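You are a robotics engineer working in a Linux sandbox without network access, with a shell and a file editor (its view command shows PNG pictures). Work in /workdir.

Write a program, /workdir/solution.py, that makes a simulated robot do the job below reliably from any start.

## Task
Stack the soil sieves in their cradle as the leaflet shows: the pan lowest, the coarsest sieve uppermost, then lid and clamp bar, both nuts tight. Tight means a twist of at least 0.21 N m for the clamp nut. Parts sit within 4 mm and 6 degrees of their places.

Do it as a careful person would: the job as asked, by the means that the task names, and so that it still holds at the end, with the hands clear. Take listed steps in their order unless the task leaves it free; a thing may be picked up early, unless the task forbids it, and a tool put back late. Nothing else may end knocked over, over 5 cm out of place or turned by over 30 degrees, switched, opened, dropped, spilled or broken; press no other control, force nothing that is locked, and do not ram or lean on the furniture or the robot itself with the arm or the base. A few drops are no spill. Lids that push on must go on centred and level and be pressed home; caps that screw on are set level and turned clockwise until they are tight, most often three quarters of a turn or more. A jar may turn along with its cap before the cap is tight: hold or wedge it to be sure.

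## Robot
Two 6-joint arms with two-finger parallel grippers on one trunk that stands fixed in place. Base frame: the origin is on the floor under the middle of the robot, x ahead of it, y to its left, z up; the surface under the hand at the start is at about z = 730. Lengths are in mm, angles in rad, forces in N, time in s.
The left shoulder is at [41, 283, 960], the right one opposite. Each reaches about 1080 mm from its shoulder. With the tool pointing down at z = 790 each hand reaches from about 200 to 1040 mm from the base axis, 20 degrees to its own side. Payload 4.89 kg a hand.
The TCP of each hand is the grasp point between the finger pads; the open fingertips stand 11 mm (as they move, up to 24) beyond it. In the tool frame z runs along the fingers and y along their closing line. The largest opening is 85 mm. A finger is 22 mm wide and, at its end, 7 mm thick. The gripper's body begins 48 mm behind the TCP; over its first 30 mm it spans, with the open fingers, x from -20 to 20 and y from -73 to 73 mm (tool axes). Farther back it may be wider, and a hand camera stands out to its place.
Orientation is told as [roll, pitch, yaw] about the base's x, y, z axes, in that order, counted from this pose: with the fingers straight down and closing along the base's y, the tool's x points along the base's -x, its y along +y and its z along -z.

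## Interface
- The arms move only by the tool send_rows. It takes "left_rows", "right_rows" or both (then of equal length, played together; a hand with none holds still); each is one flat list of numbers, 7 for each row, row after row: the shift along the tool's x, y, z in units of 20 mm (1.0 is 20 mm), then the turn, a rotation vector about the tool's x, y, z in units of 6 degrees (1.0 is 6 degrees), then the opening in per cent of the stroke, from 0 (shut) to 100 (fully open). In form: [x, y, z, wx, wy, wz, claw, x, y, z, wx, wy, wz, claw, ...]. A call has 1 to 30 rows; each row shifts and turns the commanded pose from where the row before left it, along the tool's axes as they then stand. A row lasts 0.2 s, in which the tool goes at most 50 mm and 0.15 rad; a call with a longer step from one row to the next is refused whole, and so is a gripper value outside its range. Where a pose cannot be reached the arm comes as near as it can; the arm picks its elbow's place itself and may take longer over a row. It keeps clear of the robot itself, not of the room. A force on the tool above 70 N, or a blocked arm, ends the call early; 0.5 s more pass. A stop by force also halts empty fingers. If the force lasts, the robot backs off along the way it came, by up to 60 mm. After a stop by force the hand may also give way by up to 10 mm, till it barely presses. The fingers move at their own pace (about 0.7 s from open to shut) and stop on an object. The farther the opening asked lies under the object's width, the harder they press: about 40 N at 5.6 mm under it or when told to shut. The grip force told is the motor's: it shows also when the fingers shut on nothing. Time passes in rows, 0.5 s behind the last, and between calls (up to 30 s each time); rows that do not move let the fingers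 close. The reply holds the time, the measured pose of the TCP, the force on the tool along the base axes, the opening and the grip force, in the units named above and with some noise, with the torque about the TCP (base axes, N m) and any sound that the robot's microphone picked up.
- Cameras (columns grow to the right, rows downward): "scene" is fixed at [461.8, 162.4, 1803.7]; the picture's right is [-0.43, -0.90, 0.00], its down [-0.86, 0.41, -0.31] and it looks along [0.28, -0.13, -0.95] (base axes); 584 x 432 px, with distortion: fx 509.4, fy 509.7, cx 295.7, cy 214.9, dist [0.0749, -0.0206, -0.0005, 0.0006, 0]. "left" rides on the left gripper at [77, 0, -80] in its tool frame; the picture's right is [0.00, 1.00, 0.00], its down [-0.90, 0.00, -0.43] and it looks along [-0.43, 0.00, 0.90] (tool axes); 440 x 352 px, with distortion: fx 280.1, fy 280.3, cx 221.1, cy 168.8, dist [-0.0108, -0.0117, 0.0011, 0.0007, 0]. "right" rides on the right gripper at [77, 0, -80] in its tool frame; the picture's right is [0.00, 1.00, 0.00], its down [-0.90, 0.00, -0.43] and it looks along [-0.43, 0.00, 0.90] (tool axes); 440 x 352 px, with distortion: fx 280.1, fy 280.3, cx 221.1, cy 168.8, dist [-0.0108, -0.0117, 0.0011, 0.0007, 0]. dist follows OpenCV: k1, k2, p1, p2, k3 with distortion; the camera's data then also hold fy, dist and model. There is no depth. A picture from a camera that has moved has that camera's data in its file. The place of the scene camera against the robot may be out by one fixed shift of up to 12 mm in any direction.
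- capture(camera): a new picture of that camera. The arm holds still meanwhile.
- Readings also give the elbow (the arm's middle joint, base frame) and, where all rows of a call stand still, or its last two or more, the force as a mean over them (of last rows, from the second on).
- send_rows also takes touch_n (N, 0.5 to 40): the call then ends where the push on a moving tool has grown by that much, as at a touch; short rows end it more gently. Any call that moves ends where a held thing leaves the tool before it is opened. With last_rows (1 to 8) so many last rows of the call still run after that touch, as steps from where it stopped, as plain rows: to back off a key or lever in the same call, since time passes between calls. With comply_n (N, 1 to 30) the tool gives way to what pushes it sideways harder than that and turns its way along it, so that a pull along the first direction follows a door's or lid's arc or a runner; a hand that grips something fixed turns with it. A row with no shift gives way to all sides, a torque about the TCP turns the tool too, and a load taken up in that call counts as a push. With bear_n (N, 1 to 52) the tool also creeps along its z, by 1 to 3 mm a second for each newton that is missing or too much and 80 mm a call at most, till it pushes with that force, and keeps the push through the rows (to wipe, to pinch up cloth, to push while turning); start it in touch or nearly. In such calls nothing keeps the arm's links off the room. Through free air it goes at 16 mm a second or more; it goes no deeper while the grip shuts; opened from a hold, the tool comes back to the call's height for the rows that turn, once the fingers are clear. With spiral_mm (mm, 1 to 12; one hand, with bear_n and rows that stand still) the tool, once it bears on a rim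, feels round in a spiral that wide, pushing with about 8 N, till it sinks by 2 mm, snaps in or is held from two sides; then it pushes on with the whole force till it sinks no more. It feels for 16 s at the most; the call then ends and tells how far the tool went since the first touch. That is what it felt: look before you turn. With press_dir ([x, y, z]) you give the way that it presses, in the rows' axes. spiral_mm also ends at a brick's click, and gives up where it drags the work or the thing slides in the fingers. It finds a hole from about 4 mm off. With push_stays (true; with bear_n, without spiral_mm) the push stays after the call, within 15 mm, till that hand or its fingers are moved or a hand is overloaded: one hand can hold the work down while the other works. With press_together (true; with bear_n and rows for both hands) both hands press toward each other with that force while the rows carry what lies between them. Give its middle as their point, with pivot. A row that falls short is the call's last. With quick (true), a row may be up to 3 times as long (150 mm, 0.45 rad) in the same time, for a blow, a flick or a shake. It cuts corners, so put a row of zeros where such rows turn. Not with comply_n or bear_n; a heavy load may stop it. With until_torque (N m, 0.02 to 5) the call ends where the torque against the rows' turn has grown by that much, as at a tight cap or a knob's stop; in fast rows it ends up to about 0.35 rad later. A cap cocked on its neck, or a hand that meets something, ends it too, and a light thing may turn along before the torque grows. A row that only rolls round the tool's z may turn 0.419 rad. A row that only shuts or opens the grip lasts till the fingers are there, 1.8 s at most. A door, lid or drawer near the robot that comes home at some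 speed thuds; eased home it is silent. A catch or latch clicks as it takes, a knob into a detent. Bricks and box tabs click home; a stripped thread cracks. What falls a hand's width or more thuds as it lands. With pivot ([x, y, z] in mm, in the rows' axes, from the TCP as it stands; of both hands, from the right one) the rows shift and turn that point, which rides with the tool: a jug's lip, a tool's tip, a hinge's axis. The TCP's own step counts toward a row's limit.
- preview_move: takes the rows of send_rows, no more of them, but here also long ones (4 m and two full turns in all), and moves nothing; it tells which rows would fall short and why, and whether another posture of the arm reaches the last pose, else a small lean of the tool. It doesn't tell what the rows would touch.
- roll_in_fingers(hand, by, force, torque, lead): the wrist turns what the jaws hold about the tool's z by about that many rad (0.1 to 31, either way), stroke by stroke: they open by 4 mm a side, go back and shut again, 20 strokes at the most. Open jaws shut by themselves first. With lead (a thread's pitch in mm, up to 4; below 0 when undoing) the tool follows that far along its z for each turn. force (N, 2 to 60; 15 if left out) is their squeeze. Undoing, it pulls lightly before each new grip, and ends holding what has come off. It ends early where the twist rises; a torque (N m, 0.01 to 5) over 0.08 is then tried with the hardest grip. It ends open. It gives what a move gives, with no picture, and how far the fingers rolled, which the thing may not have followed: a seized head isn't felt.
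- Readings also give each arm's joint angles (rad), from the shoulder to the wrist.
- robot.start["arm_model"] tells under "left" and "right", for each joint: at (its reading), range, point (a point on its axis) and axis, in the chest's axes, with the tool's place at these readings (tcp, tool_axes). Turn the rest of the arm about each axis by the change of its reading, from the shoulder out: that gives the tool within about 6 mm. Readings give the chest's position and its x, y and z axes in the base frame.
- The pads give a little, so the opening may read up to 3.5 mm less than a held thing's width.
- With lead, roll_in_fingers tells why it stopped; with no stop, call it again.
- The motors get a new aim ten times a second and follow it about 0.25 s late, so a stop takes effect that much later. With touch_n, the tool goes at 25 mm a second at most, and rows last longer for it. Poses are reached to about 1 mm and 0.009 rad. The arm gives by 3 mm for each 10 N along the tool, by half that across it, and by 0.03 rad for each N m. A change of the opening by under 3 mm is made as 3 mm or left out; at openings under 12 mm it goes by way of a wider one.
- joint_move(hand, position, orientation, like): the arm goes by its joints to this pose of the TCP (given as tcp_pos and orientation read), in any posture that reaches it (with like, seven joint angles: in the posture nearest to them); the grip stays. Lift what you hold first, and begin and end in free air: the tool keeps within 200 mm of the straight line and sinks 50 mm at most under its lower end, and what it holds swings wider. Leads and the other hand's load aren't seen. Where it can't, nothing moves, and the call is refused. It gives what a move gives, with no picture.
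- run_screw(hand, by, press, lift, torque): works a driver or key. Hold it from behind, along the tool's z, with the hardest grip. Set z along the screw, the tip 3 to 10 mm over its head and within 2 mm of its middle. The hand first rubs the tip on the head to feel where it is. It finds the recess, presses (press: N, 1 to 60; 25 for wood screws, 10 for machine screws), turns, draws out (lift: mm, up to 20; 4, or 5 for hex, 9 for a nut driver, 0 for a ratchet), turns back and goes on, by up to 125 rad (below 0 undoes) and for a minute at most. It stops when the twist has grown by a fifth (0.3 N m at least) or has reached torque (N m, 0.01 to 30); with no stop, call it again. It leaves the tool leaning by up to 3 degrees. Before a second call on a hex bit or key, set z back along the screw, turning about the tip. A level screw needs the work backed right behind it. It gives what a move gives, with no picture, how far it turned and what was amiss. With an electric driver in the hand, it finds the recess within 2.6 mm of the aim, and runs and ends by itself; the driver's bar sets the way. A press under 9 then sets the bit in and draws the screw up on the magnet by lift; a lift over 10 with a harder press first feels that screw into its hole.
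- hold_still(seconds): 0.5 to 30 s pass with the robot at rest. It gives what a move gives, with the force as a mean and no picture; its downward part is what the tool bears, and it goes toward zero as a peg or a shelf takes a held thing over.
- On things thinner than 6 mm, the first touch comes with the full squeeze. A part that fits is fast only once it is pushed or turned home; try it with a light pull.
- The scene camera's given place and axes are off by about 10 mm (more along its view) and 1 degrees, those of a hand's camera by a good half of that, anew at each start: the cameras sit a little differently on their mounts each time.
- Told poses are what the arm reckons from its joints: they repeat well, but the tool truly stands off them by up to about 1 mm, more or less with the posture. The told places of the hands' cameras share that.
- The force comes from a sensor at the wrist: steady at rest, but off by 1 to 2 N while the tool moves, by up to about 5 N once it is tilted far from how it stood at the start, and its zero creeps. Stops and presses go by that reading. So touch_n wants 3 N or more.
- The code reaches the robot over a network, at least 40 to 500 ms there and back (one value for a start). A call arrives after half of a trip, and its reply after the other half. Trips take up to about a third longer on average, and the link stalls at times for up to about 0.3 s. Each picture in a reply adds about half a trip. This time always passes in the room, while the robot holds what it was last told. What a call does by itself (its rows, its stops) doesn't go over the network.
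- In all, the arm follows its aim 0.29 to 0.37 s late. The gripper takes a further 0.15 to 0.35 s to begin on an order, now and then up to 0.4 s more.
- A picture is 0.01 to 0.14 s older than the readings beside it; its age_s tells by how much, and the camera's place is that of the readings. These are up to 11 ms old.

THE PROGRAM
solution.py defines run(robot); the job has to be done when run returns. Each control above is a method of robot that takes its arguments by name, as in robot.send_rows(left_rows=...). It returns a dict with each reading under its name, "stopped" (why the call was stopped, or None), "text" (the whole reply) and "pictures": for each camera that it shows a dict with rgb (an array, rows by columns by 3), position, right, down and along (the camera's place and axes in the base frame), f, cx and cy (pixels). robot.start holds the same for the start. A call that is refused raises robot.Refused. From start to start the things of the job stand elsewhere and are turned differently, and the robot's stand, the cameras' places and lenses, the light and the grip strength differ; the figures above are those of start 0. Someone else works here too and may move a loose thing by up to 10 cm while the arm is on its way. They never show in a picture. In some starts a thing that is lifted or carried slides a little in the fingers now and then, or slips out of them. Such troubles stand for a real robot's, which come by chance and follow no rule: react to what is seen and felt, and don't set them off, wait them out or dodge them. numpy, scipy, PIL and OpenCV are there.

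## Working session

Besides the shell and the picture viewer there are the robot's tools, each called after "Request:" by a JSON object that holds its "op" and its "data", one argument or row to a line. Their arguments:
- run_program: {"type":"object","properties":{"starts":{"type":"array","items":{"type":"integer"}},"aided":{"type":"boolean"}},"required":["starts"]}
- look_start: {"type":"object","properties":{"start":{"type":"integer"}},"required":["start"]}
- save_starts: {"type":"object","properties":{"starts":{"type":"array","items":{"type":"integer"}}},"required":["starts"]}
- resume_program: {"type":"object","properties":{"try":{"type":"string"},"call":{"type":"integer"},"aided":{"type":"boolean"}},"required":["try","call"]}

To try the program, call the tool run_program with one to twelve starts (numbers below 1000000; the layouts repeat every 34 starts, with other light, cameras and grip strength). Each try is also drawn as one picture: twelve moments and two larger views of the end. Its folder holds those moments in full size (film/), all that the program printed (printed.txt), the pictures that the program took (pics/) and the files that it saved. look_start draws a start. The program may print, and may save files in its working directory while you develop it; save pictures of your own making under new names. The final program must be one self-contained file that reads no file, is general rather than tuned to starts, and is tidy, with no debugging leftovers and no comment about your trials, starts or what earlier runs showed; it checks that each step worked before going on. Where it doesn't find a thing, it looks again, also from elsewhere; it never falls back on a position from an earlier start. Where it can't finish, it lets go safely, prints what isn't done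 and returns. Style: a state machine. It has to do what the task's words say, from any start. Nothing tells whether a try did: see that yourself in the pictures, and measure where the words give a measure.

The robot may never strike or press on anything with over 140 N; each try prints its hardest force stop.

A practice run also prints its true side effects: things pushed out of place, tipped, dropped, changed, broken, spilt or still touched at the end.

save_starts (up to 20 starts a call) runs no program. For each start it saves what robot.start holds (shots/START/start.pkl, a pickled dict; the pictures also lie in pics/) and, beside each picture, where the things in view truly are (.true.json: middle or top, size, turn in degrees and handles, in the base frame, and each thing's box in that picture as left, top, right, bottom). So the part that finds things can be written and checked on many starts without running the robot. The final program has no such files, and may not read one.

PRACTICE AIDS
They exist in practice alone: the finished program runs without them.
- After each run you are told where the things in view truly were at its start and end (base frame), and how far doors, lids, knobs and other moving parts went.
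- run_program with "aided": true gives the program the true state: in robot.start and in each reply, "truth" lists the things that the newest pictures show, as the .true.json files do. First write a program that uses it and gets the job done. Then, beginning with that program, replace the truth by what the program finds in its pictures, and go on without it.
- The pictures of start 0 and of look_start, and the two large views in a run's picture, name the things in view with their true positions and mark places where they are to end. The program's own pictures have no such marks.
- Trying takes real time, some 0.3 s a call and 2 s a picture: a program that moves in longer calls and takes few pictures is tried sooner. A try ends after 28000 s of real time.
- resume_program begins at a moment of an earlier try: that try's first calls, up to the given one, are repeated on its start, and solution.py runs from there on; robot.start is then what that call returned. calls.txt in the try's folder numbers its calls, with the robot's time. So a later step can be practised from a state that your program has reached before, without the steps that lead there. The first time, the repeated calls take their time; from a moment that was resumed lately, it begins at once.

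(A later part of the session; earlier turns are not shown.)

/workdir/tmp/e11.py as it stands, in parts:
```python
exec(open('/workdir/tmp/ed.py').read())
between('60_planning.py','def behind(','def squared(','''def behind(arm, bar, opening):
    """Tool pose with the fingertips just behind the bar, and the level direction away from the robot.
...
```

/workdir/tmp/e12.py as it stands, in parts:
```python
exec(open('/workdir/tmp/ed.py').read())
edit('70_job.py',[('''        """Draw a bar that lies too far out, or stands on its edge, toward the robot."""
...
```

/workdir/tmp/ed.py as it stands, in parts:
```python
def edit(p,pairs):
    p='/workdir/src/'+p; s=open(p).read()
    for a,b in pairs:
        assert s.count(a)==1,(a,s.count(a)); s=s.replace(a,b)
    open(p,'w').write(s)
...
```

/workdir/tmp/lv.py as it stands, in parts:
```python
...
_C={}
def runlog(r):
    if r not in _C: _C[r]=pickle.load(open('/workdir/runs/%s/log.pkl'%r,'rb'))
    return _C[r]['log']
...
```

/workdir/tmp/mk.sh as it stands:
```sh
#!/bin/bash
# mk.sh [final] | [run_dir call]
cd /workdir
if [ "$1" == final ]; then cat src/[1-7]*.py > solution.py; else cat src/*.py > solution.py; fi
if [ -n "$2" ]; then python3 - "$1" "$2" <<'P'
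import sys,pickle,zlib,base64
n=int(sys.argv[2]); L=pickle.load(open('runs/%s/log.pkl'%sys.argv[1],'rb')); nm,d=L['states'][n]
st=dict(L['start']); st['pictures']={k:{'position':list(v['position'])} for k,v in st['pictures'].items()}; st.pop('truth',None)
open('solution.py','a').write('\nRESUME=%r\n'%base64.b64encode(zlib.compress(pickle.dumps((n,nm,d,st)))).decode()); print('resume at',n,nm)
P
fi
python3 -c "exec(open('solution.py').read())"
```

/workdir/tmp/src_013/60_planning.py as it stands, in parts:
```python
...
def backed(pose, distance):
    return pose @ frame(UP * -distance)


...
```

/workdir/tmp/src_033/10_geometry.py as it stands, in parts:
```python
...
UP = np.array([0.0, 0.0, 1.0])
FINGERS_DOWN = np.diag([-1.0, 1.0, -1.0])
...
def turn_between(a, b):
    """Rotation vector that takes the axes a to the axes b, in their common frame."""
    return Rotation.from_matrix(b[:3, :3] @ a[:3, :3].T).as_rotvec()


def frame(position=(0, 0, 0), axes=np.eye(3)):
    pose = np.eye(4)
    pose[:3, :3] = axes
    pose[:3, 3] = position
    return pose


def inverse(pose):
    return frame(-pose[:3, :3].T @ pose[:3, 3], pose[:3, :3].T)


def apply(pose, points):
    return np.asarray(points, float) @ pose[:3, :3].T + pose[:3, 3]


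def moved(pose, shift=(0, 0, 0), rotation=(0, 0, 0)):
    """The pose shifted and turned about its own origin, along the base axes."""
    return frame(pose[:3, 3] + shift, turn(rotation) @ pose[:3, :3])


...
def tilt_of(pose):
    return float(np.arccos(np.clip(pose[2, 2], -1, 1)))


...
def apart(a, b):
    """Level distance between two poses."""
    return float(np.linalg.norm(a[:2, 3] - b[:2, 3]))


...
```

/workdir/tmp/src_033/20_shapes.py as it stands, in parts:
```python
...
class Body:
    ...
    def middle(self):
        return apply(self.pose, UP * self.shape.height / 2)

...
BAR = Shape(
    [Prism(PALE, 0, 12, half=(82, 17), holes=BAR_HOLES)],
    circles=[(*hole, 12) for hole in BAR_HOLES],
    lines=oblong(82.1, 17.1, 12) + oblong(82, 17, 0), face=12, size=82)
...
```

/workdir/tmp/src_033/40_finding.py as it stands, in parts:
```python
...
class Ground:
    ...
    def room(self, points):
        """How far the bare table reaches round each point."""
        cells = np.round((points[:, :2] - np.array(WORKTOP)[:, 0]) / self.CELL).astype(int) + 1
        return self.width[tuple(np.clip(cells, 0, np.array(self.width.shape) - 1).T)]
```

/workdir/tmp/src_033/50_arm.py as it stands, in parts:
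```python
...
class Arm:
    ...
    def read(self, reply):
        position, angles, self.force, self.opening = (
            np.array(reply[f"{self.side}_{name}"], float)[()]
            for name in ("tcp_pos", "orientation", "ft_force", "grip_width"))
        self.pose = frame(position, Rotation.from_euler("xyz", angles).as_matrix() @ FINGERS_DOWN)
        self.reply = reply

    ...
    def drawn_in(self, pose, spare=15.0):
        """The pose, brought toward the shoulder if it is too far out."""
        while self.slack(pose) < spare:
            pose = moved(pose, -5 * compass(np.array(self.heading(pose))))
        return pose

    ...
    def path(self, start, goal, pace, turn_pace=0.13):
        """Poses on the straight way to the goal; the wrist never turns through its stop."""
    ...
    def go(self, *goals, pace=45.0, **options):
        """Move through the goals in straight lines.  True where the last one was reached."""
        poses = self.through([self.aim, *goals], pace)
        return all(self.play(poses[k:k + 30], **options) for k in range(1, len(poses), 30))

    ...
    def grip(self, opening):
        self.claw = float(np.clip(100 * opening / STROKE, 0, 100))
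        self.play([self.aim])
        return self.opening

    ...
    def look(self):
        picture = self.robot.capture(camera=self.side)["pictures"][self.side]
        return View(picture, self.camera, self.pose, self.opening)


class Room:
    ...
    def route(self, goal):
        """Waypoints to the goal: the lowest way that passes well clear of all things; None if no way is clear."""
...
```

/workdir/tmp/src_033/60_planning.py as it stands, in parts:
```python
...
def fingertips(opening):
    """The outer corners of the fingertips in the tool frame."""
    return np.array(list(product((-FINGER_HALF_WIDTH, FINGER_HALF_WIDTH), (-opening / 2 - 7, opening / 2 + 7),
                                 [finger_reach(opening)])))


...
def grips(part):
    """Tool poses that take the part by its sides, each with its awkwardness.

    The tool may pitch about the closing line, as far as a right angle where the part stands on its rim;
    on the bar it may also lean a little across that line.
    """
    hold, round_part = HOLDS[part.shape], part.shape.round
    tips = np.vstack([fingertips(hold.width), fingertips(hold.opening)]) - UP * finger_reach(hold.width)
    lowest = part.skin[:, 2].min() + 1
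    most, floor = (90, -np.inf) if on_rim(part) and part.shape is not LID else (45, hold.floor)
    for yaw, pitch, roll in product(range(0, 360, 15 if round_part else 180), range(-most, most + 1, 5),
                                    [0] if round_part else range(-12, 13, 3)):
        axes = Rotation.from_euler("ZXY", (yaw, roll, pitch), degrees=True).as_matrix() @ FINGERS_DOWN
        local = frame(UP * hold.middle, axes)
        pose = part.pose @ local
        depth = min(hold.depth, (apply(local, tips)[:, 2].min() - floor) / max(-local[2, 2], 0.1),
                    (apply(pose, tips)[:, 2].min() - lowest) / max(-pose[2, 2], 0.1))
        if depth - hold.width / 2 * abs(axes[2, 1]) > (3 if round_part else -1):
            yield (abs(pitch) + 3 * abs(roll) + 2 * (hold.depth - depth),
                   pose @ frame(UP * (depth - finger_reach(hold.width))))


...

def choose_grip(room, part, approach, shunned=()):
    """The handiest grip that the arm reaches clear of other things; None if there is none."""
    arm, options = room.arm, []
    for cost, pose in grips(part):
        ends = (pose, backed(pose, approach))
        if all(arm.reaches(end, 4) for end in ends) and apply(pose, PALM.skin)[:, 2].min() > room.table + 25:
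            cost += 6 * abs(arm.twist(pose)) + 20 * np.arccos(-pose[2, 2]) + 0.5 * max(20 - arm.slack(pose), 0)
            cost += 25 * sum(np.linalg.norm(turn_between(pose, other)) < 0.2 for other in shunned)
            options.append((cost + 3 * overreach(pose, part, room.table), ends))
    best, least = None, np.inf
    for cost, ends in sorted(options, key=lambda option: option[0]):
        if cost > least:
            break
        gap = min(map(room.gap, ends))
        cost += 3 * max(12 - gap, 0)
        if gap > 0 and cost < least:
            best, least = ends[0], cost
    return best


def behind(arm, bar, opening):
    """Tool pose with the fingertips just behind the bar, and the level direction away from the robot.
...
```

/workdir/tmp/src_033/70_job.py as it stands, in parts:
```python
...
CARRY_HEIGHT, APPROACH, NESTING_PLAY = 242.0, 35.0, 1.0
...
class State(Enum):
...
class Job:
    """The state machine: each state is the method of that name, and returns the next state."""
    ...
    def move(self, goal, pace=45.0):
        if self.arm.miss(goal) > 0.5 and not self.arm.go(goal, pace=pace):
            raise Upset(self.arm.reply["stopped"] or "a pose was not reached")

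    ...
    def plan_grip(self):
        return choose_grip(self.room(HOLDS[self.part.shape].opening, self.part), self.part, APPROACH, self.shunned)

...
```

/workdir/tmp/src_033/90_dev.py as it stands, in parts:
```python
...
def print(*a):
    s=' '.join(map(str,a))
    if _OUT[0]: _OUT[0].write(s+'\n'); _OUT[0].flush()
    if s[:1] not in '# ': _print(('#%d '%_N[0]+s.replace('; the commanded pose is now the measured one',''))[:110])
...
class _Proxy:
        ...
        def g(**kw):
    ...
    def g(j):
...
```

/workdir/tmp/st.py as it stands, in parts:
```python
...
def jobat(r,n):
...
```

View /workdir/tmp/a.png

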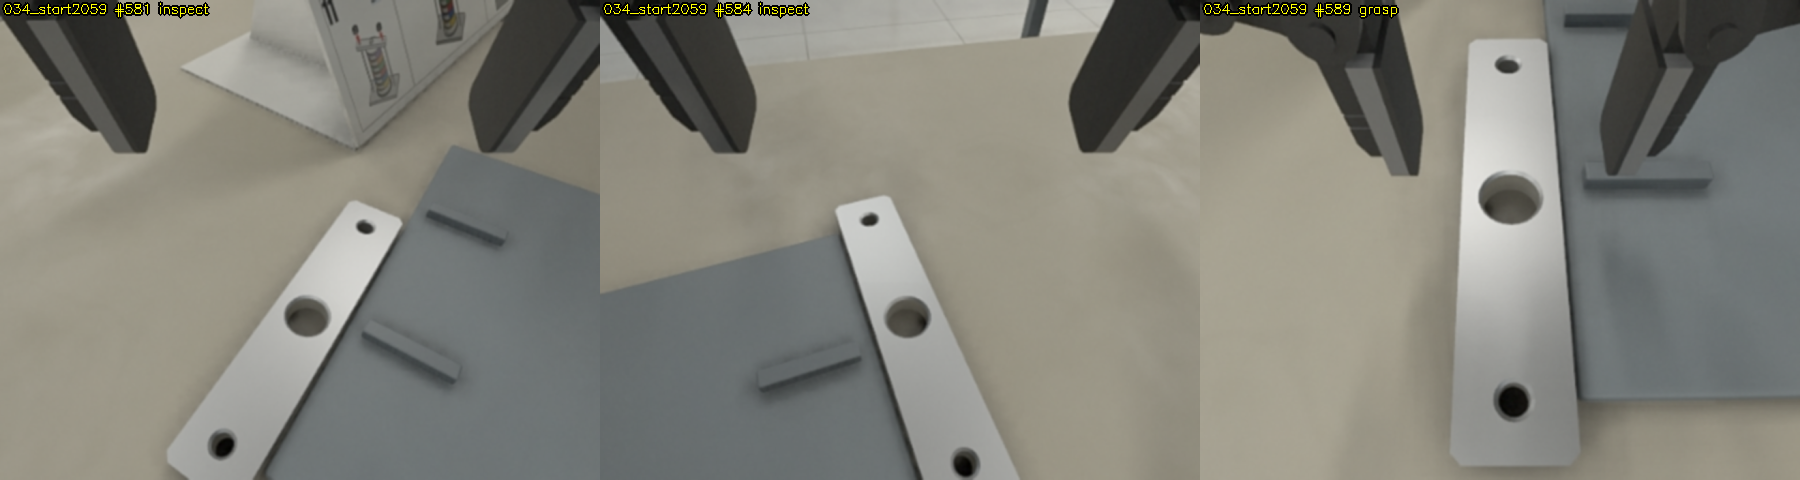

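```bash
cd /workdir && cat > tmp/e13.py <<'E'
exec(open('/workdir/tmp/ed.py').read())
edit('60_planning.py',[
('''    on the bar it may also lean a little across that line.
''','''    on the bar it may also lean a little across that line, and take hold beside the middle.
'''),
('''    for yaw, pitch, roll in product(range(0, 360, 15 if round_part else 180), range(-most, most + 1, 5),
                                    [0] if round_part else range(-12, 13, 3)):
''','''    choices = (range(0, 360, 15), [0], [0]) if round_part else ((0, 180), range(-12, 13, 3), (0, -30, 30))
    for yaw, roll, aside, pitch in product(*choices, range(-most, most + 1, 5)):
'''),
("        local = frame(UP * hold.middle, axes)\n","        local = frame((aside, 0, hold.middle), axes)\n"),
("            yield (abs(pitch) + 3 * abs(roll) + 2 * (hold.depth - depth),","            yield (abs(pitch) + 3 * abs(roll) + abs(aside) + 2 * (hold.depth - depth),"),
('''def choose_grip(room, part, approach, shunned=()):''','''def likeness(a, b):
    """How much two grips have in common: in the hand's turn, and in the place of the fingertips."""
    return 25 * (np.linalg.norm(turn_between(a, b)) < 0.2) + 40 * (apart(backed(a, -15), backed(b, -15)) < 20)


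def choose_grip(room, part, approach, shunned=()):'''),
("            cost += 25 * sum(np.linalg.norm(turn_between(pose, other)) < 0.2 for other in shunned)\n","            cost += sum(likeness(pose, other) for other in shunned)\n"),
])
E
python3 tmp/e13.py && tmp/mk.sh && cat > tmp/c31.py <<'E'
exec(open('/workdir/tmp/st.py').read())
import glob,time,os
np.set_printoptions(precision=1,suppress=True,linewidth=200)
for r in sorted(glob.glob('/workdir/runs/03[34]_*')):
    r=os.path.basename(r); runlog(r); L=_C[r]; o=[]
    for n,(nm,d) in L['states'].items():
        if nm!='grasp': continue
        j,_=jobat(r,n)
        if j.part.shape is not BAR: continue
        t=time.time(); g=j.plan_grip()
        o.append('none' if g is None else '%d:a%.0f/t%.0f'%(n,apply(inverse(j.part.pose),backed(g,-15)[:3,3])[0],np.degrees(tilt_of(inverse(j.part.pose)@g@frame(axes=FINGERS_DOWN)))))
    print(r,o[:5],'%.1fs'%(time.time()-t)); del _C[r]
E
python3 tmp/c31.py; cat > src/95_exp.py <<'E'

_ch=Job.choose
Job.choose=lambda j:State.FINISH if len(j.stack)>=9 else _ch(j)
E
tmp/mk.sh 034_start2059 578
```

```text
033_start2040 ['399:a0/t0'] 0.3s
033_start2041 ['472:a-0/t0'] 0.3s
033_start2042 ['427:a0/t6', '462:a-0/t0'] 0.2s
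033_start2043 ['381:a-0/t0'] 0.3s
033_start2044 ['499:a0/t0'] 0.3s
033_start2045 ['487:a0/t5'] 0.2s
033_start2046 ['427:a-0/t0'] 0.3s
033_start2047 ['527:a0/t0'] 0.2s
033_start2048 ['554:a1/t10'] 0.1s
033_start2049 ['434:a-0/t0', '454:a-0/t9', '488:a-0/t0'] 0.1s
033_start2050 ['384:a0/t0'] 0.2s
033_start2051 ['433:a0/t0'] 0.2s
034_start2052 ['378:a-0/t5'] 0.2s
034_start2053 ['391:a0/t0'] 0.3s
034_start2054 ['433:a0/t0'] 0.3s
034_start2055 ['523:a-0/t8', '559:a-0/t0'] 0.2s
034_start2056 ['459:a0/t0'] 0.3s
034_start2057 ['432:a-0/t0'] 0.3s
034_start2058 ['428:a0/t0', '456:a0/t0', '485:a0/t0', '511:a0/t0', '540:a0/t0'] 0.1s
034_start2059 ['558:a0/t0', '584:a-0/t0', '599:a0/t0', '616:a-0/t0', '633:a-0/t0'] 0.2s
034_start2060 ['429:a0/t0'] 0.3s
034_start2061 ['550:a-3/t25'] 0.1s
034_start2062 ['380:a0/t0'] 0.3s
034_start2063 ['486:a0/t6'] 0.1s
resume at 578 inspect
```

Request:
{"op": "resume_program", "data": {
  "try": "034_start2059",
  "call": 578
}}

```text
start 2059: the program ran to its end; ended at 1302 s after 60 calls; force stops 0; side effects: none; picture: runs/035_start2059/film.png
truly, at the start (base frame, mm): sieve cradle middle [811.0, -95.0, 827.0], turned 113.0 degrees; sieve pan middle [812.0, 294.0, 749.0], turned -83.0 degrees; yellow soil sieve middle [683.0, -264.0, 752.0], turned -96.0 degrees; blue soil sieve middle [844.0, 127.0, 752.0], turned -122.0 degrees; red soil sieve middle [832.0, -412.0, 752.0], turned -84.0 degrees; green soil sieve middle [697.0, 280.0, 752.0], turned -66.0 degrees; orange soil sieve middle [830.0, -296.0, 752.0], turned -97.0 degrees; purple soil sieve middle [648.0, 151.0, 750.0], turned -103.0 degrees; sieve lid middle [668.0, -416.0, 752.0], turned -159.0 degrees; clamp bar middle [923.0, 306.0, 750.0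], turned 84.0 degrees; clamp nut middle [907.0, -349.0, 746.0], turned 97.0 degrees; clamp nut middle [952.0, -410.0, 746.0], turned 140.0 degrees; sieve board middle [799.0, 234.0, 737.0], turned -83.0 degrees; clamp board middle [811.0, -355.0, 734.0], turned -89.0 degrees
truly, at the end (base frame, mm): sieve cradle middle [789.0, -46.0, 827.0], turned 108.0 degrees; sieve pan middle [789.0, -46.0, 753.0], turned -101.0 degrees; sieve lid middle [789.0, -46.0, 904.0], turned -81.0 degrees; clamp bar middle [790.0, -47.0, 906.0], turned 108.0 degrees; clamp nut middle [907.0, -349.0, 746.0], turned 97.0 degrees; clamp nut middle [952.0, -410.0, 746.0], turned 140.0 degrees; clamp board middle [811.0, -355.0, 734.0], turned -89.0 degrees
#638 not done: nut, nut, tightening
```

```bash
cd /workdir && cut -c1-150 runs/035_start2059/log.txt; sed -n 1,200p runs/034_start2061/log.txt | awk '/======== bar/{f=1} f' | grep -E "seen bar|!|rake|grip" | head -16 | cut -c1-140
```

```text
      seen bar: [960.9 307.1 729.5] t2.1 y97 m0.84 (2 views)
#579 t1198 c1 l inspect -> GRASP 
      grip [960.  307.2 754.2] t2.1 y-83 rel tilt 0 twist -85 slack 28 gap 250
      seen bar: [960.5 307.1 729.4] t0.9 y97 m0.80 (3 views)
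      ! #592 [959.6 307.1 767.3] F[-0.1  0.1  1.2] w52.5: stopped in row 5 (left hand): touch
      feel_in False off [-0.3 -0.2 13.2] w52.5 F[-0.1  0.1  1.2]
#585 t1218 c1 l grasp -> INSPECT 
      seen bar: [960.6 307.4 730. ] t1.1 y97 m0.86 (2 views)
#594 t1229 c1 l inspect -> GRASP 
      grip [956.6 337.3 754.4] t1.1 y97 rel tilt 0 twist 93 slack 30 gap 276
      seen bar: [960.8 307.4 729.9] t1.9 y97 m0.84 (3 views)
      ! #608 [956.6 337.4 759.8] F[-0.5  0.   1.6] w52.5: stopped in row 7 (left hand): touch
      feel_in True off [-0.3  0.   8.1] w34.1 F[0.6 0.4 1.4]
#601 t1248 c2 l grasp -> CARRY held [-30.    0.  -32.5] t0.0 y-0 m0.74 w34.1
      climb at [828.9  98.4 818.5]
#612 t1261 c0 l carry -> LINE_UP goal [780.4 -18.1 933.5] t0.0 y109 twist 131 slack 53
      base lid shift [-0.  -0.2 -0. ] m0.82
#618 t1261 c1 l line_up -> SET_DOWN held [-30.   -0.  -33.1] t0.1 y-0 m0.75 w34.1
      ! #621 [780.4 -18.2 955.1] F[-0.3  0.  -1.8] w34.1: stopped in row 7 (left hand): touch
      height -0.9 off [0.2 0.1] F[-1.   0.9  2.2]
#619 t1273 c0 l set_down -> CHECK 
      seen bar: [790.2 -47.  900.9] t0.4 y108 m0.91 (3 views)
#624 t1295 c2 r check -> CHOOSE cradle [789.9 -46.2 730. ] t0.0 y108 m0.86
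#636 t1302 c0 r finish -> END 
not done: nut, nut, tightening
      seen bar: [1004.5  301.6  741.1] t22.3 y65 m0.80 (2 views)
      grip none
#478 t838 c0 l rake -> SEARCH 
      seen bar: [1075.2  293.2  729.1] t0.4 y69 m0.78 (2 views)
      grip none
#502 t890 c0 l rake -> SEARCH 
      seen bar: [1058.4  304.4  729.8] t0.2 y50 m0.78 (2 views)
      grip none
#527 t937 c0 l rake -> SEARCH 
      seen bar: [1054.1  326.9  729.9] t0.3 y31 m0.78 (2 views)
      grip [1046.1  322.3  756.8] t24.9 y31 rel tilt 25 twist 32 slack 9 gap 184
      seen bar: [1053.9  327.   729.8] t0.1 y31 m0.77 (3 views)
      ! #568 [808.2  -1.3 927.1] F[-0.5  1.4 -0.7] w34.0: stopped in row 17 (left hand): touch
      seen bar: [813.8  -9.1 900. ] t0.5 y-59 m0.90 (3 views)
      grip [ 960.1 -388.8  766.6] t1.4 y-0 rel tilt 0 twist 6 slack 19 gap 33
      ! #605 [848.2 -65.3 949.4] F[0.3 0.1 0.6] w28.8: stopped in row 7 (right hand): touch
```

```bash
cd /workdir && for r in $(grep -l "rake ->" runs/*/log.txt); do echo "== $r"; grep -E -B4 -A1 "rake ->" $r | grep -E "seen bar|look_for|!|~" | head -3 | cut -c1-140; done | tail -50; echo; echo movers; for r in runs/0{27,29,30,33,34}_*; do s=${r##*start}; echo "$((s%34)) $s $(grep -E 'NO \[' $r/log.txt | head -2 | sed 's/ *seen //; s/: NO.*//' | tr '\n' ',')"; done | sort -n | awk '{k=$1; $1=""; a[k]=a[k] " |" $0} END{for(k in a) print k, a[k]}' | sort -n; sed -n 478,486p runs/034_start2061/calls.txt; ls runs/034_start2061/film
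```

```text
== runs/023_start3/log.txt
      seen bar: [860.8 233.9 758.8] t89.8 y108 m0.96 (2 views)
      look_for bar: [840.9 227.3 738. ] t0.5 y103 m0.96
== runs/029_start55/log.txt
      seen bar: [1005.   301.4  740.2] t21.8 y66 m0.78 (2 views)
      look_for bar: [967.9 320.3 743.2] t9.3 y65 m0.90
== runs/030_start1041/log.txt
      seen bar: [1004.8  301.7  740.7] t22.0 y66 m0.81 (2 views)
      look_for bar: [1094.9  316.7  730.4] t0.1 y81 m0.85
      seen bar: [1095.4  316.7  729.9] t0.2 y81 m0.76 (2 views)
== runs/031_start1041/log.txt
      seen bar: [1095.8  316.6  729.8] t0.5 y81 m0.73 (2 views)
      look_for bar: [1050.9  324.2  729.9] t0.4 y80 m0.80
      seen bar: [1051.4  324.1  729.5] t0.7 y80 m0.73 (2 views)
== runs/032_start1041/log.txt
      seen bar: [1095.6  316.7  729.9] t0.3 y81 m0.75 (2 views)
      look_for bar: [1076.   322.4  730.1] t0.2 y64 m0.83
      ! #481 [1032.7  269.7  760.8] F[0.  1.5 3. ] w0.0: stopped in row 12 (left hand): touch
== runs/034_start2061/log.txt
      seen bar: [1004.5  301.6  741.1] t22.3 y65 m0.80 (2 views)
      look_for bar: [1074.5  292.9  729.8] t0.2 y69 m0.85
      seen bar: [1075.2  293.2  729.1] t0.4 y69 m0.78 (2 views)

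movers
0  | 2040 lid, | 34
1  | 2041 | 35 | 35
2  | 1022 | 2042 | 36
3  | 2043 | 37 | 37
4  | 2044 yellow sieve, | 38 | 4
5  | 2045 | 39
6  | 2046 | 40 blue sieve,
7  | 2047 | 41
8  | 2048 pan, | 42
9  | 1029 | 2049 bar, | 43
10  | 2050 | 44
11  | 2051 | 45
12  | 2052 | 46 | 46
13  | 2053 | 47
14  | 2054 | 48
15  | 2055 | 49
16  | 2056 yellow sieve, | 50
17  | 2057 nut, | 51
18  | 1038 | 2058 | 52
19  | 1039 red sieve, | 2059 | 53 nut,
20  | 2060 | 54
21  | 1041 | 2061 | 55
22  | 2062 | 56
23  | 1043 yellow sieve, | 2063 | 57 green sieve,
478 825.1 s capture
479 827.8 s send_rows
480 830.6 s send_rows
481 831.5 s send_rows
482 833.5 s send_rows
483 836.6 s send_rows
484 838.3 s send_rows
485 839.8 s send_rows
486 840.7 s send_rows
00_0s.png
01_34s.png
02_86s.png
03_163s.png
04_253s.png
05_355s.png
06_555s.png
07_762s.png
08_942s.png
09_1149s.png
10_1437s.png
11_1603s.png
```

```bash
cd /workdir && cat > src/95_exp.py <<'E'

def _where(j,tag):
    j.arm.look()
    r=j.robot.capture(camera='scene')
    t=[x for x in (r.get('truth') or []) if 'bar' in str(x.get('name',x))] if isinstance(r.get('truth'),list) else r.get('truth')
    print('   ',tag,j.arm.pose[:3,3],j.arm.force,str(t)[:230])
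def _rake(j):
    arm=j.arm; arm.grip(40)
    pose,ahead=behind(arm,j.part,40); _where(j,'start')
    way=j.room().route(arm.drawn_in(moved(pose,UP*25),2))
    for w in way: j.move(w,25); _where(j,'way')
    arm.go(arm.drawn_in(pose,2),pace=4,touch_n=4); _where(j,'down')
    for k in range(3): arm.go(moved(arm.aim,-15.3*ahead),pace=4,touch_n=8); _where(j,'pull')
    j.move(moved(arm.aim,UP*APPROACH+5*ahead),8); _where(j,'up')
    return State.END
Job.rake=_rake
E
tmp/mk.sh 034_start2061 478
```

```text
resume at 478 rake
```

Request:
{"op": "resume_program", "data": {
  "try": "034_start2061",
  "call": 478,
  "aided": true
}}

```text
start 2061: the program ran to its end; ended at 842 s after 28 calls; force stops 0; side effects: none; picture: runs/036_start2061/film.png
truly, at the start (base frame, mm): sieve cradle middle [835.0, -36.0, 827.0], turned -55.0 degrees; sieve pan middle [875.0, 328.0, 749.0], turned 151.0 degrees; yellow soil sieve middle [731.0, -270.0, 752.0], turned 164.0 degrees; blue soil sieve middle [889.0, 150.0, 752.0], turned -88.0 degrees; red soil sieve middle [858.0, -443.0, 752.0], turned -171.0 degrees; green soil sieve middle [697.0, 275.0, 752.0], turned -46.0 degrees; orange soil sieve middle [887.0, -228.0, 751.0], turned 96.0 degrees; purple soil sieve middle [725.0, 134.0, 752.0], turned -32.0 degrees; sieve lid middle [723.0, -389.0, 752.0], turned 1.0 degrees; clamp bar middle [1007.0, 301.0, 747.0], turned -114.0 degrees; clamp nut middle [960.0, -389.0, 746.0], turned -75.0 degrees; clamp nut middle [957.0, -482.0, 741.0], turned 171.0 degrees
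truly, at the end (base frame, mm): sieve cradle middle [813.0, -10.0, 827.0], turned -58.0 degrees; sieve pan middle [813.0, -10.0, 753.0], turned 132.0 degrees; yellow soil sieve middle [813.0, -10.0, 772.0], turned 155.0 degrees; blue soil sieve middle [813.0, -9.0, 794.0], turned -86.0 degrees; red soil sieve middle [812.0, -9.0, 816.0], turned -165.0 degrees; green soil sieve middle [812.0, -10.0, 838.0], turned -58.0 degrees; orange soil sieve middle [812.0, -10.0, 860.0], turned 87.0 degrees; purple soil sieve middle [812.0, -10.0, 882.0], turned -35.0 degrees; sieve lid middle [812.0, -10.0, 904.0], turned -3.0 degrees; clamp bar middle [1075.0, 293.0, 736.0], turned -111.0 degrees; clamp nut middle [960.0, -389.0, 746.0], turned -75.0 degrees; clamp nut middle [957.0, -482.0, 741.0], turned 171.0 degrees; sieve board middle [849.0, 251.0, 737.0], turned -90.0 degrees; leaflet middle [1151.0, -91.0, 863.0], turned -86.0 degrees; clamp board middle [855.0, -355.0, 734.0], turned -88.0 degrees
#506 not done: bar, nut, nut, tightening
```

```bash
cd /workdir && cut -c1-190 runs/036_start2061/log.txt
```

```text
    start [999.5 319.3 865.2] [-0.6  1.  -0.8] [{'name': 'clamp bar', 'centre': [1007.0, 301.0, 747.0], 'size': [164.0, 34.0, 12.0], 'yaw': -114.0, 'tilt': 22, 'foot_top_z': [730.0, 764.0]}]
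    way [999.5 319.3 865.3] [-0.7  1.2 -0.8] [{'name': 'clamp bar', 'centre': [1007.0, 301.0, 747.0], 'size': [164.0, 34.0, 12.0], 'yaw': -114.0, 'tilt': 22, 'foot_top_z': [730.0, 764.0]}]
    way [1031.5  291.   812.6] [-0.6  1.  -0.8] [{'name': 'clamp bar', 'centre': [1075.0, 293.0, 736.0], 'size': [164.0, 34.0, 12.0], 'yaw': -111.0, 'tilt': 0, 'foot_top_z': [730.0, 742.0]}]
    way [1031.4  291.2  789.3] [-0.5  0.7 -0.8] [{'name': 'clamp bar', 'centre': [1075.0, 293.0, 736.0], 'size': [164.0, 34.0, 12.0], 'yaw': -111.0, 'tilt': 0, 'foot_top_z': [730.0, 742.0]}]
    down [1031.3  291.2  764.5] [-0.7  1.1 -0.6] [{'name': 'clamp bar', 'centre': [1075.0, 293.0, 736.0], 'size': [164.0, 34.0, 12.0], 'yaw': -111.0, 'tilt': 0, 'foot_top_z': [730.0, 742.0]}
    pull [1016.9  297.2  763.9] [-0.4  0.5 -0.9] [{'name': 'clamp bar', 'centre': [1075.0, 293.0, 736.0], 'size': [164.0, 34.0, 12.0], 'yaw': -111.0, 'tilt': 0, 'foot_top_z': [730.0, 742.0]}
    pull [1002.9  303.3  764.1] [-0.7  0.8 -1.1] [{'name': 'clamp bar', 'centre': [1075.0, 293.0, 736.0], 'size': [164.0, 34.0, 12.0], 'yaw': -111.0, 'tilt': 0, 'foot_top_z': [730.0, 742.0]}
    pull [988.5 309.4 763.9] [ 0.4 -0.1 -1.1] [{'name': 'clamp bar', 'centre': [1075.0, 293.0, 736.0], 'size': [164.0, 34.0, 12.0], 'yaw': -111.0, 'tilt': 0, 'foot_top_z': [730.0, 742.0]}]
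    up [993.  307.9 798.6] [-0.8  0.8 -1.1] [{'name': 'clamp bar', 'centre': [1075.0, 293.0, 736.0], 'size': [164.0, 34.0, 12.0], 'yaw': -111.0, 'tilt': 0, 'foot_top_z': [730.0, 742.0]}]
not done: bar, nut, nut, tightening
```

```bash
cd /workdir && rm src/95_exp.py && tmp/mk.sh final && cp -r src tmp/src_037 && wc -l solution.py && awk 'length>120' solution.py | wc -l; (python3 -m pyflakes solution.py 2>&1 | head -5); grep -nE "open\(|pickle|truth|imwrite|\.save|import |print\(" solution.py; grep -niE "trial|debug|start [0-9]|earlier|TODO|run [0-9]" solution.py; grep -n "def grips" -A50 solution.py
```

```text
1869 solution.py
0
python3.13: No module named pyflakes
8:from collections import Counter
9:from dataclasses import dataclass, field
10:from enum import Enum, auto
11:from functools import cached_property, lru_cache
12:from itertools import product
14:import cv2
15:import numpy as np
16:from scipy.spatial.transform import Rotation
1249:                print(f"giving up: no progress in {state.name}")
1255:                print(f"{state.name}: {trouble}")
1258:        print("not done: " + ", ".join(left) if left else "done: the sieves are stacked and clamped")
1038:def grips(part):
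1039-    """Tool poses that take the part by its sides, each with its awkwardness.
1040-
1041-    The tool may pitch about the closing line, as far as a right angle where the part stands on its rim;
1042-    on the bar it may also lean a little across that line, and take hold beside the middle.
1043-    """
1044-    hold, round_part = HOLDS[part.shape], part.shape.round
1045-    tips = np.vstack([fingertips(hold.width), fingertips(hold.opening)]) - UP * finger_reach(hold.width)
1046-    lowest = part.skin[:, 2].min() + 1
1047-    most, floor = (90, -np.inf) if on_rim(part) and part.shape is not LID else (45, hold.floor)
1048-    choices = (range(0, 360, 15), [0], [0]) if round_part else ((0, 180), range(-12, 13, 3), (0, -30, 30))
1049-    for yaw, roll, aside, pitch in product(*choices, range(-most, most + 1, 5)):
1050-        axes = Rotation.from_euler("ZXY", (yaw, roll, pitch), degrees=True).as_matrix() @ FINGERS_DOWN
1051-        local = frame((aside, 0, hold.middle), axes)
1052-        pose = part.pose @ local
1053-        depth = min(hold.depth, (apply(local, tips)[:, 2].min() - floor) / max(-local[2, 2], 0.1),
1054-                    (apply(pose, tips)[:, 2].min() - lowest) / max(-pose[2, 2], 0.1))
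1055-        if depth - hold.width / 2 * abs(axes[2, 1]) > (3 if round_part else -1):
1056-            yield (abs(pitch) + 3 * abs(roll) + abs(aside) + 2 * (hold.depth - depth),
1057-                   pose @ frame(UP * (depth - finger_reach(hold.width))))
1058-
1059-
1060-def straight_grip(part, spin):
1061-    """Tool pose that takes the part along its axis."""
1062-    hold = HOLDS[part.shape]
1063-    height = hold.middle - hold.depth + finger_reach(hold.width)
1064-    return part.pose @ frame(UP * height, turn(UP * spin) @ FINGERS_DOWN)
1065-
1066-
1067-def likeness(a, b):
1068-    """How much two grips have in common: in the hand's turn, and in the place of the fingertips."""
1069-    return 25 * (np.linalg.norm(turn_between(a, b)) < 0.2) + 40 * (apart(backed(a, -15), backed(b, -15)) < 20)
1070-
1071-
1072-def choose_grip(room, part, approach, shunned=()):
1073-    """The handiest grip that the arm reaches clear of other things; None if there is none."""
1074-    arm, options = room.arm, []
1075-    for cost, pose in grips(part):
1076-        ends = (pose, backed(pose, approach))
1077-        if all(arm.reaches(end, 4) for end in ends) and apply(pose, PALM.skin)[:, 2].min() > room.table + 25:
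1078-            cost += 6 * abs(arm.twist(pose)) + 20 * np.arccos(-pose[2, 2]) + 0.5 * max(20 - arm.slack(pose), 0)
1079-            cost += sum(likeness(pose, other) for other in shunned)
1080-            options.append((cost + 3 * overreach(pose, part, room.table), ends))
1081-    best, least = None, np.inf
1082-    for cost, ends in sorted(options, key=lambda option: option[0]):
1083-        if cost > least:
1084-            break
1085-        gap = min(map(room.gap, ends))
1086-        cost += 3 * max(12 - gap, 0)
1087-        if gap > 0 and cost < least:
1088-            best, least = ends[0], cost
```

Request:
{"op": "run_program", "data": {
  "starts": [3062,3078,3079,3083]
}}

```text
start 3062: the program ran to its end; ended at 1533 s after 678 calls; force stops 0; side effects: none; picture: runs/037_start3062/film.png
truly, at the start (base frame, mm): sieve cradle middle [822.0, 55.0, 827.0], turned -171.0 degrees; sieve pan middle [939.0, 457.0, 749.0], turned -107.0 degrees; yellow soil sieve middle [689.0, -151.0, 750.0], turned 0.0 degrees; blue soil sieve middle [873.0, 283.0, 752.0], turned 17.0 degrees; red soil sieve middle [982.0, -382.0, 750.0], turned 118.0 degrees; green soil sieve middle [833.0, 467.0, 752.0], turned -175.0 degrees; orange soil sieve middle [873.0, -229.0, 752.0], turned -98.0 degrees; purple soil sieve middle [691.0, 239.0, 750.0], turned 81.0 degrees; sieve lid middle [724.0, -312.0, 752.0], turned -80.0 degrees; clamp bar middle [981.0, 252.0, 746.0], turned -100.0 degrees; clamp nut middle [899.0, -119.0, 742.0], turned 141.0 degrees; clamp nut middle [877.0, -337.0, 746.0], turned -40.0 degrees; clamp board middle [850.0, -250.0, 734.0], turned -90.0 degrees
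truly, at the end (base frame, mm): sieve cradle middle [754.0, -1.0, 827.0], turned -151.0 degrees; blue soil sieve middle [753.0, -1.0, 794.0], turned -4.0 degrees; red soil sieve middle [753.0, -1.0, 816.0], turned 115.0 degrees; green soil sieve middle [754.0, -1.0, 838.0], turned 150.0 degrees; orange soil sieve middle [754.0, -1.0, 860.0], turned -114.0 degrees; purple soil sieve middle [754.0, -2.0, 882.0], turned 71.0 degrees; sieve lid middle [754.0, -2.0, 904.0], turned -56.0 degrees; clamp bar middle [754.0, -2.0, 907.0], turned -151.0 degrees; clamp nut middle [812.0, 30.0, 921.0], turned -30.0 degrees; clamp nut middle [696.0, -33.0, 921.0], turned -133.0 degrees; sieve board middle [850.0, 350.0, 737.0], turned -90.0 degrees
done: the sieves are stacked and clamped

start 3078: the program ran to its end; ended at 1446 s after 658 calls; force stops 0; side effects: none; picture: runs/037_start3078/film.png
truly, at the start (base frame, mm): sieve cradle middle [919.0, 45.0, 827.0], turned -116.0 degrees; sieve pan middle [885.0, 349.0, 749.0], turned -89.0 degrees; yellow soil sieve middle [733.0, -179.0, 752.0], turned 24.0 degrees; blue soil sieve middle [898.0, 245.0, 752.0], turned 3.0 degrees; red soil sieve middle [841.0, -377.0, 752.0], turned 179.0 degrees; green soil sieve middle [758.0, 402.0, 752.0], turned -106.0 degrees; orange soil sieve middle [876.0, -208.0, 752.0], turned -97.0 degrees; purple soil sieve middle [746.0, 183.0, 752.0], turned 95.0 degrees; sieve lid middle [693.0, -348.0, 752.0], turned 177.0 degrees; clamp bar middle [975.0, 410.0, 744.0], turned 99.0 degrees; clamp nut middle [948.0, -301.0, 746.0], turned -114.0 degrees; clamp nut middle [934.0, -386.0, 746.0], turned 85.0 degrees; sieve board middle [866.0, 291.0, 737.0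], turned -89.0 degrees; clamp board middle [839.0, -273.0, 734.0], turned -89.0 degrees
truly, at the end (base frame, mm): sieve cradle middle [813.0, -1.0, 827.0], turned -57.0 degrees; sieve pan middle [812.0, -1.0, 753.0], turned -76.0 degrees; yellow soil sieve middle [812.0, -1.0, 772.0], turned 3.0 degrees; blue soil sieve middle [812.0, -1.0, 794.0], turned -14.0 degrees; red soil sieve middle [813.0, -1.0, 816.0], turned 172.0 degrees; green soil sieve middle [812.0, 0.0, 837.0], turned -138.0 degrees; orange soil sieve middle [812.0, 0.0, 859.0], turned -104.0 degrees; purple soil sieve middle [812.0, -1.0, 881.0], turned 88.0 degrees; sieve lid middle [812.0, -1.0, 904.0], turned 165.0 degrees; clamp bar middle [813.0, -1.0, 906.0], turned -57.0 degrees; clamp nut middle [777.0, 54.0, 920.0], turned 83.0 degrees; clamp nut middle [849.0, -56.0, 920.0], turned 114.0 degrees
done: the sieves are stacked and clamped

start 3079: the program ran to its end; ended at 1505 s after 622 calls; force stops 0; side effects: none; picture: runs/037_start3079/film.png
truly, at the start (base frame, mm): sieve cradle middle [811.0, -95.0, 827.0], turned 113.0 degrees; sieve pan middle [812.0, 294.0, 749.0], turned -83.0 degrees; yellow soil sieve middle [683.0, -264.0, 752.0], turned -96.0 degrees; blue soil sieve middle [844.0, 127.0, 752.0], turned -122.0 degrees; red soil sieve middle [832.0, -412.0, 752.0], turned -84.0 degrees; green soil sieve middle [697.0, 280.0, 752.0], turned -66.0 degrees; orange soil sieve middle [830.0, -296.0, 752.0], turned -97.0 degrees; purple soil sieve middle [648.0, 151.0, 750.0], turned -103.0 degrees; sieve lid middle [668.0, -416.0, 752.0], turned -159.0 degrees; clamp bar middle [923.0, 306.0, 750.0], turned 84.0 degrees; clamp nut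 middle [907.0, -349.0, 746.0], turned 97.0 degrees; clamp nut middle [952.0, -410.0, 746.0], turned 140.0 degrees; sieve board middle [799.0, 234.0, 737.0], turned -83.0 degrees; clamp board middle [811.0, -355.0, 734.0], turned -89.0 degrees
truly, at the end (base frame, mm): sieve cradle middle [792.0, -46.0, 827.0], turned 111.0 degrees; sieve pan middle [792.0, -46.0, 753.0], turned -107.0 degrees; yellow soil sieve middle [791.0, -46.0, 772.0], turned -116.0 degrees; blue soil sieve middle [791.0, -46.0, 794.0], turned -132.0 degrees; red soil sieve middle [791.0, -46.0, 816.0], turned -87.0 degrees; green soil sieve middle [791.0, -46.0, 838.0], turned -90.0 degrees; orange soil sieve middle [791.0, -46.0, 860.0], turned -116.0 degrees; purple soil sieve middle [791.0, -46.0, 882.0], turned -116.0 degrees; sieve lid middle [791.0, -45.0, 904.0], turned -168.0 degrees; clamp bar middle [792.0, -45.0, 907.0], turned -69.0 degrees; clamp nut middle [768.0, 16.0, 921.0], turned -6.0 degrees; clamp nut middle [815.0, -107.0, 921.0], turned 64.0 degrees; clamp board middle [811.0, -355.0, 734.0], turned -89.0 degrees
done: the sieves are stacked and clamped

start 3083: the program ran to its end; ended at 1484 s after 663 calls; force stops 0; side effects: none; picture: runs/037_start3083/film.png
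truly, at the start (base frame, mm): sieve cradle middle [885.0, -137.0, 827.0], turned 65.0 degrees; sieve pan middle [855.0, 268.0, 749.0], turned -16.0 degrees; yellow soil sieve middle [762.0, -357.0, 752.0], turned -83.0 degrees; blue soil sieve middle [883.0, 124.0, 752.0], turned 57.0 degrees; red soil sieve middle [863.0, -470.0, 752.0], turned 3.0 degrees; green soil sieve middle [691.0, 323.0, 750.0], turned -145.0 degrees; orange soil sieve middle [877.0, -361.0, 752.0], turned -100.0 degrees; purple soil sieve middle [752.0, 114.0, 752.0], turned -27.0 degrees; sieve lid middle [737.0, -518.0, 752.0], turned 124.0 degrees; clamp bar middle [977.0, 225.0, 751.0], turned -83.0 degrees; clamp nut middle [1002.0, -435.0, 746.0], turned 11.0 degrees; clamp nut middle [972.0, -525.0, 746.0], turned 74.0 degrees; sieve board middle [858.0, 210.0, 737.0], turned -83.0 degrees; clamp board middle [855.0, -419.0, 734.0], turned -92.0 degrees
truly, at the end (base frame, mm): sieve cradle middle [801.0, -49.0, 827.0], turned 113.0 degrees; sieve pan middle [801.0, -49.0, 753.0], turned -38.0 degrees; yellow soil sieve middle [801.0, -49.0, 772.0], turned -96.0 degrees; blue soil sieve middle [801.0, -49.0, 794.0], turned 50.0 degrees; red soil sieve middle [800.0, -49.0, 816.0], turned 17.0 degrees; green soil sieve middle [801.0, -49.0, 837.0], turned 176.0 degrees; orange soil sieve middle [801.0, -49.0, 859.0], turned -117.0 degrees; purple soil sieve middle [800.0, -49.0, 881.0], turned -39.0 degrees; sieve lid middle [800.0, -49.0, 904.0], turned 114.0 degrees; clamp bar middle [800.0, -49.0, 906.0], turned -67.0 degrees; clamp nut middle [826.0, -110.0, 920.0], turned -135.0 degrees; clamp nut middle [775.0, 12.0, 920.0], turned 141.0 degrees; clamp board middle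 [855.0, -419.0, 734.0], turned -92.0 degrees
done: the sieves are stacked and clamped
```

```bash
cd /workdir && cat src/[1-7]*.py | cmp - solution.py && echo "solution.py is the final build" && md5sum solution.py && ls runs | tail -5
```

```text
solution.py is the final build
7e50d676a3a0132db12e32bb946e9896  solution.py
036_start2061
037_start3062
037_start3078
037_start3079
037_start3083
```

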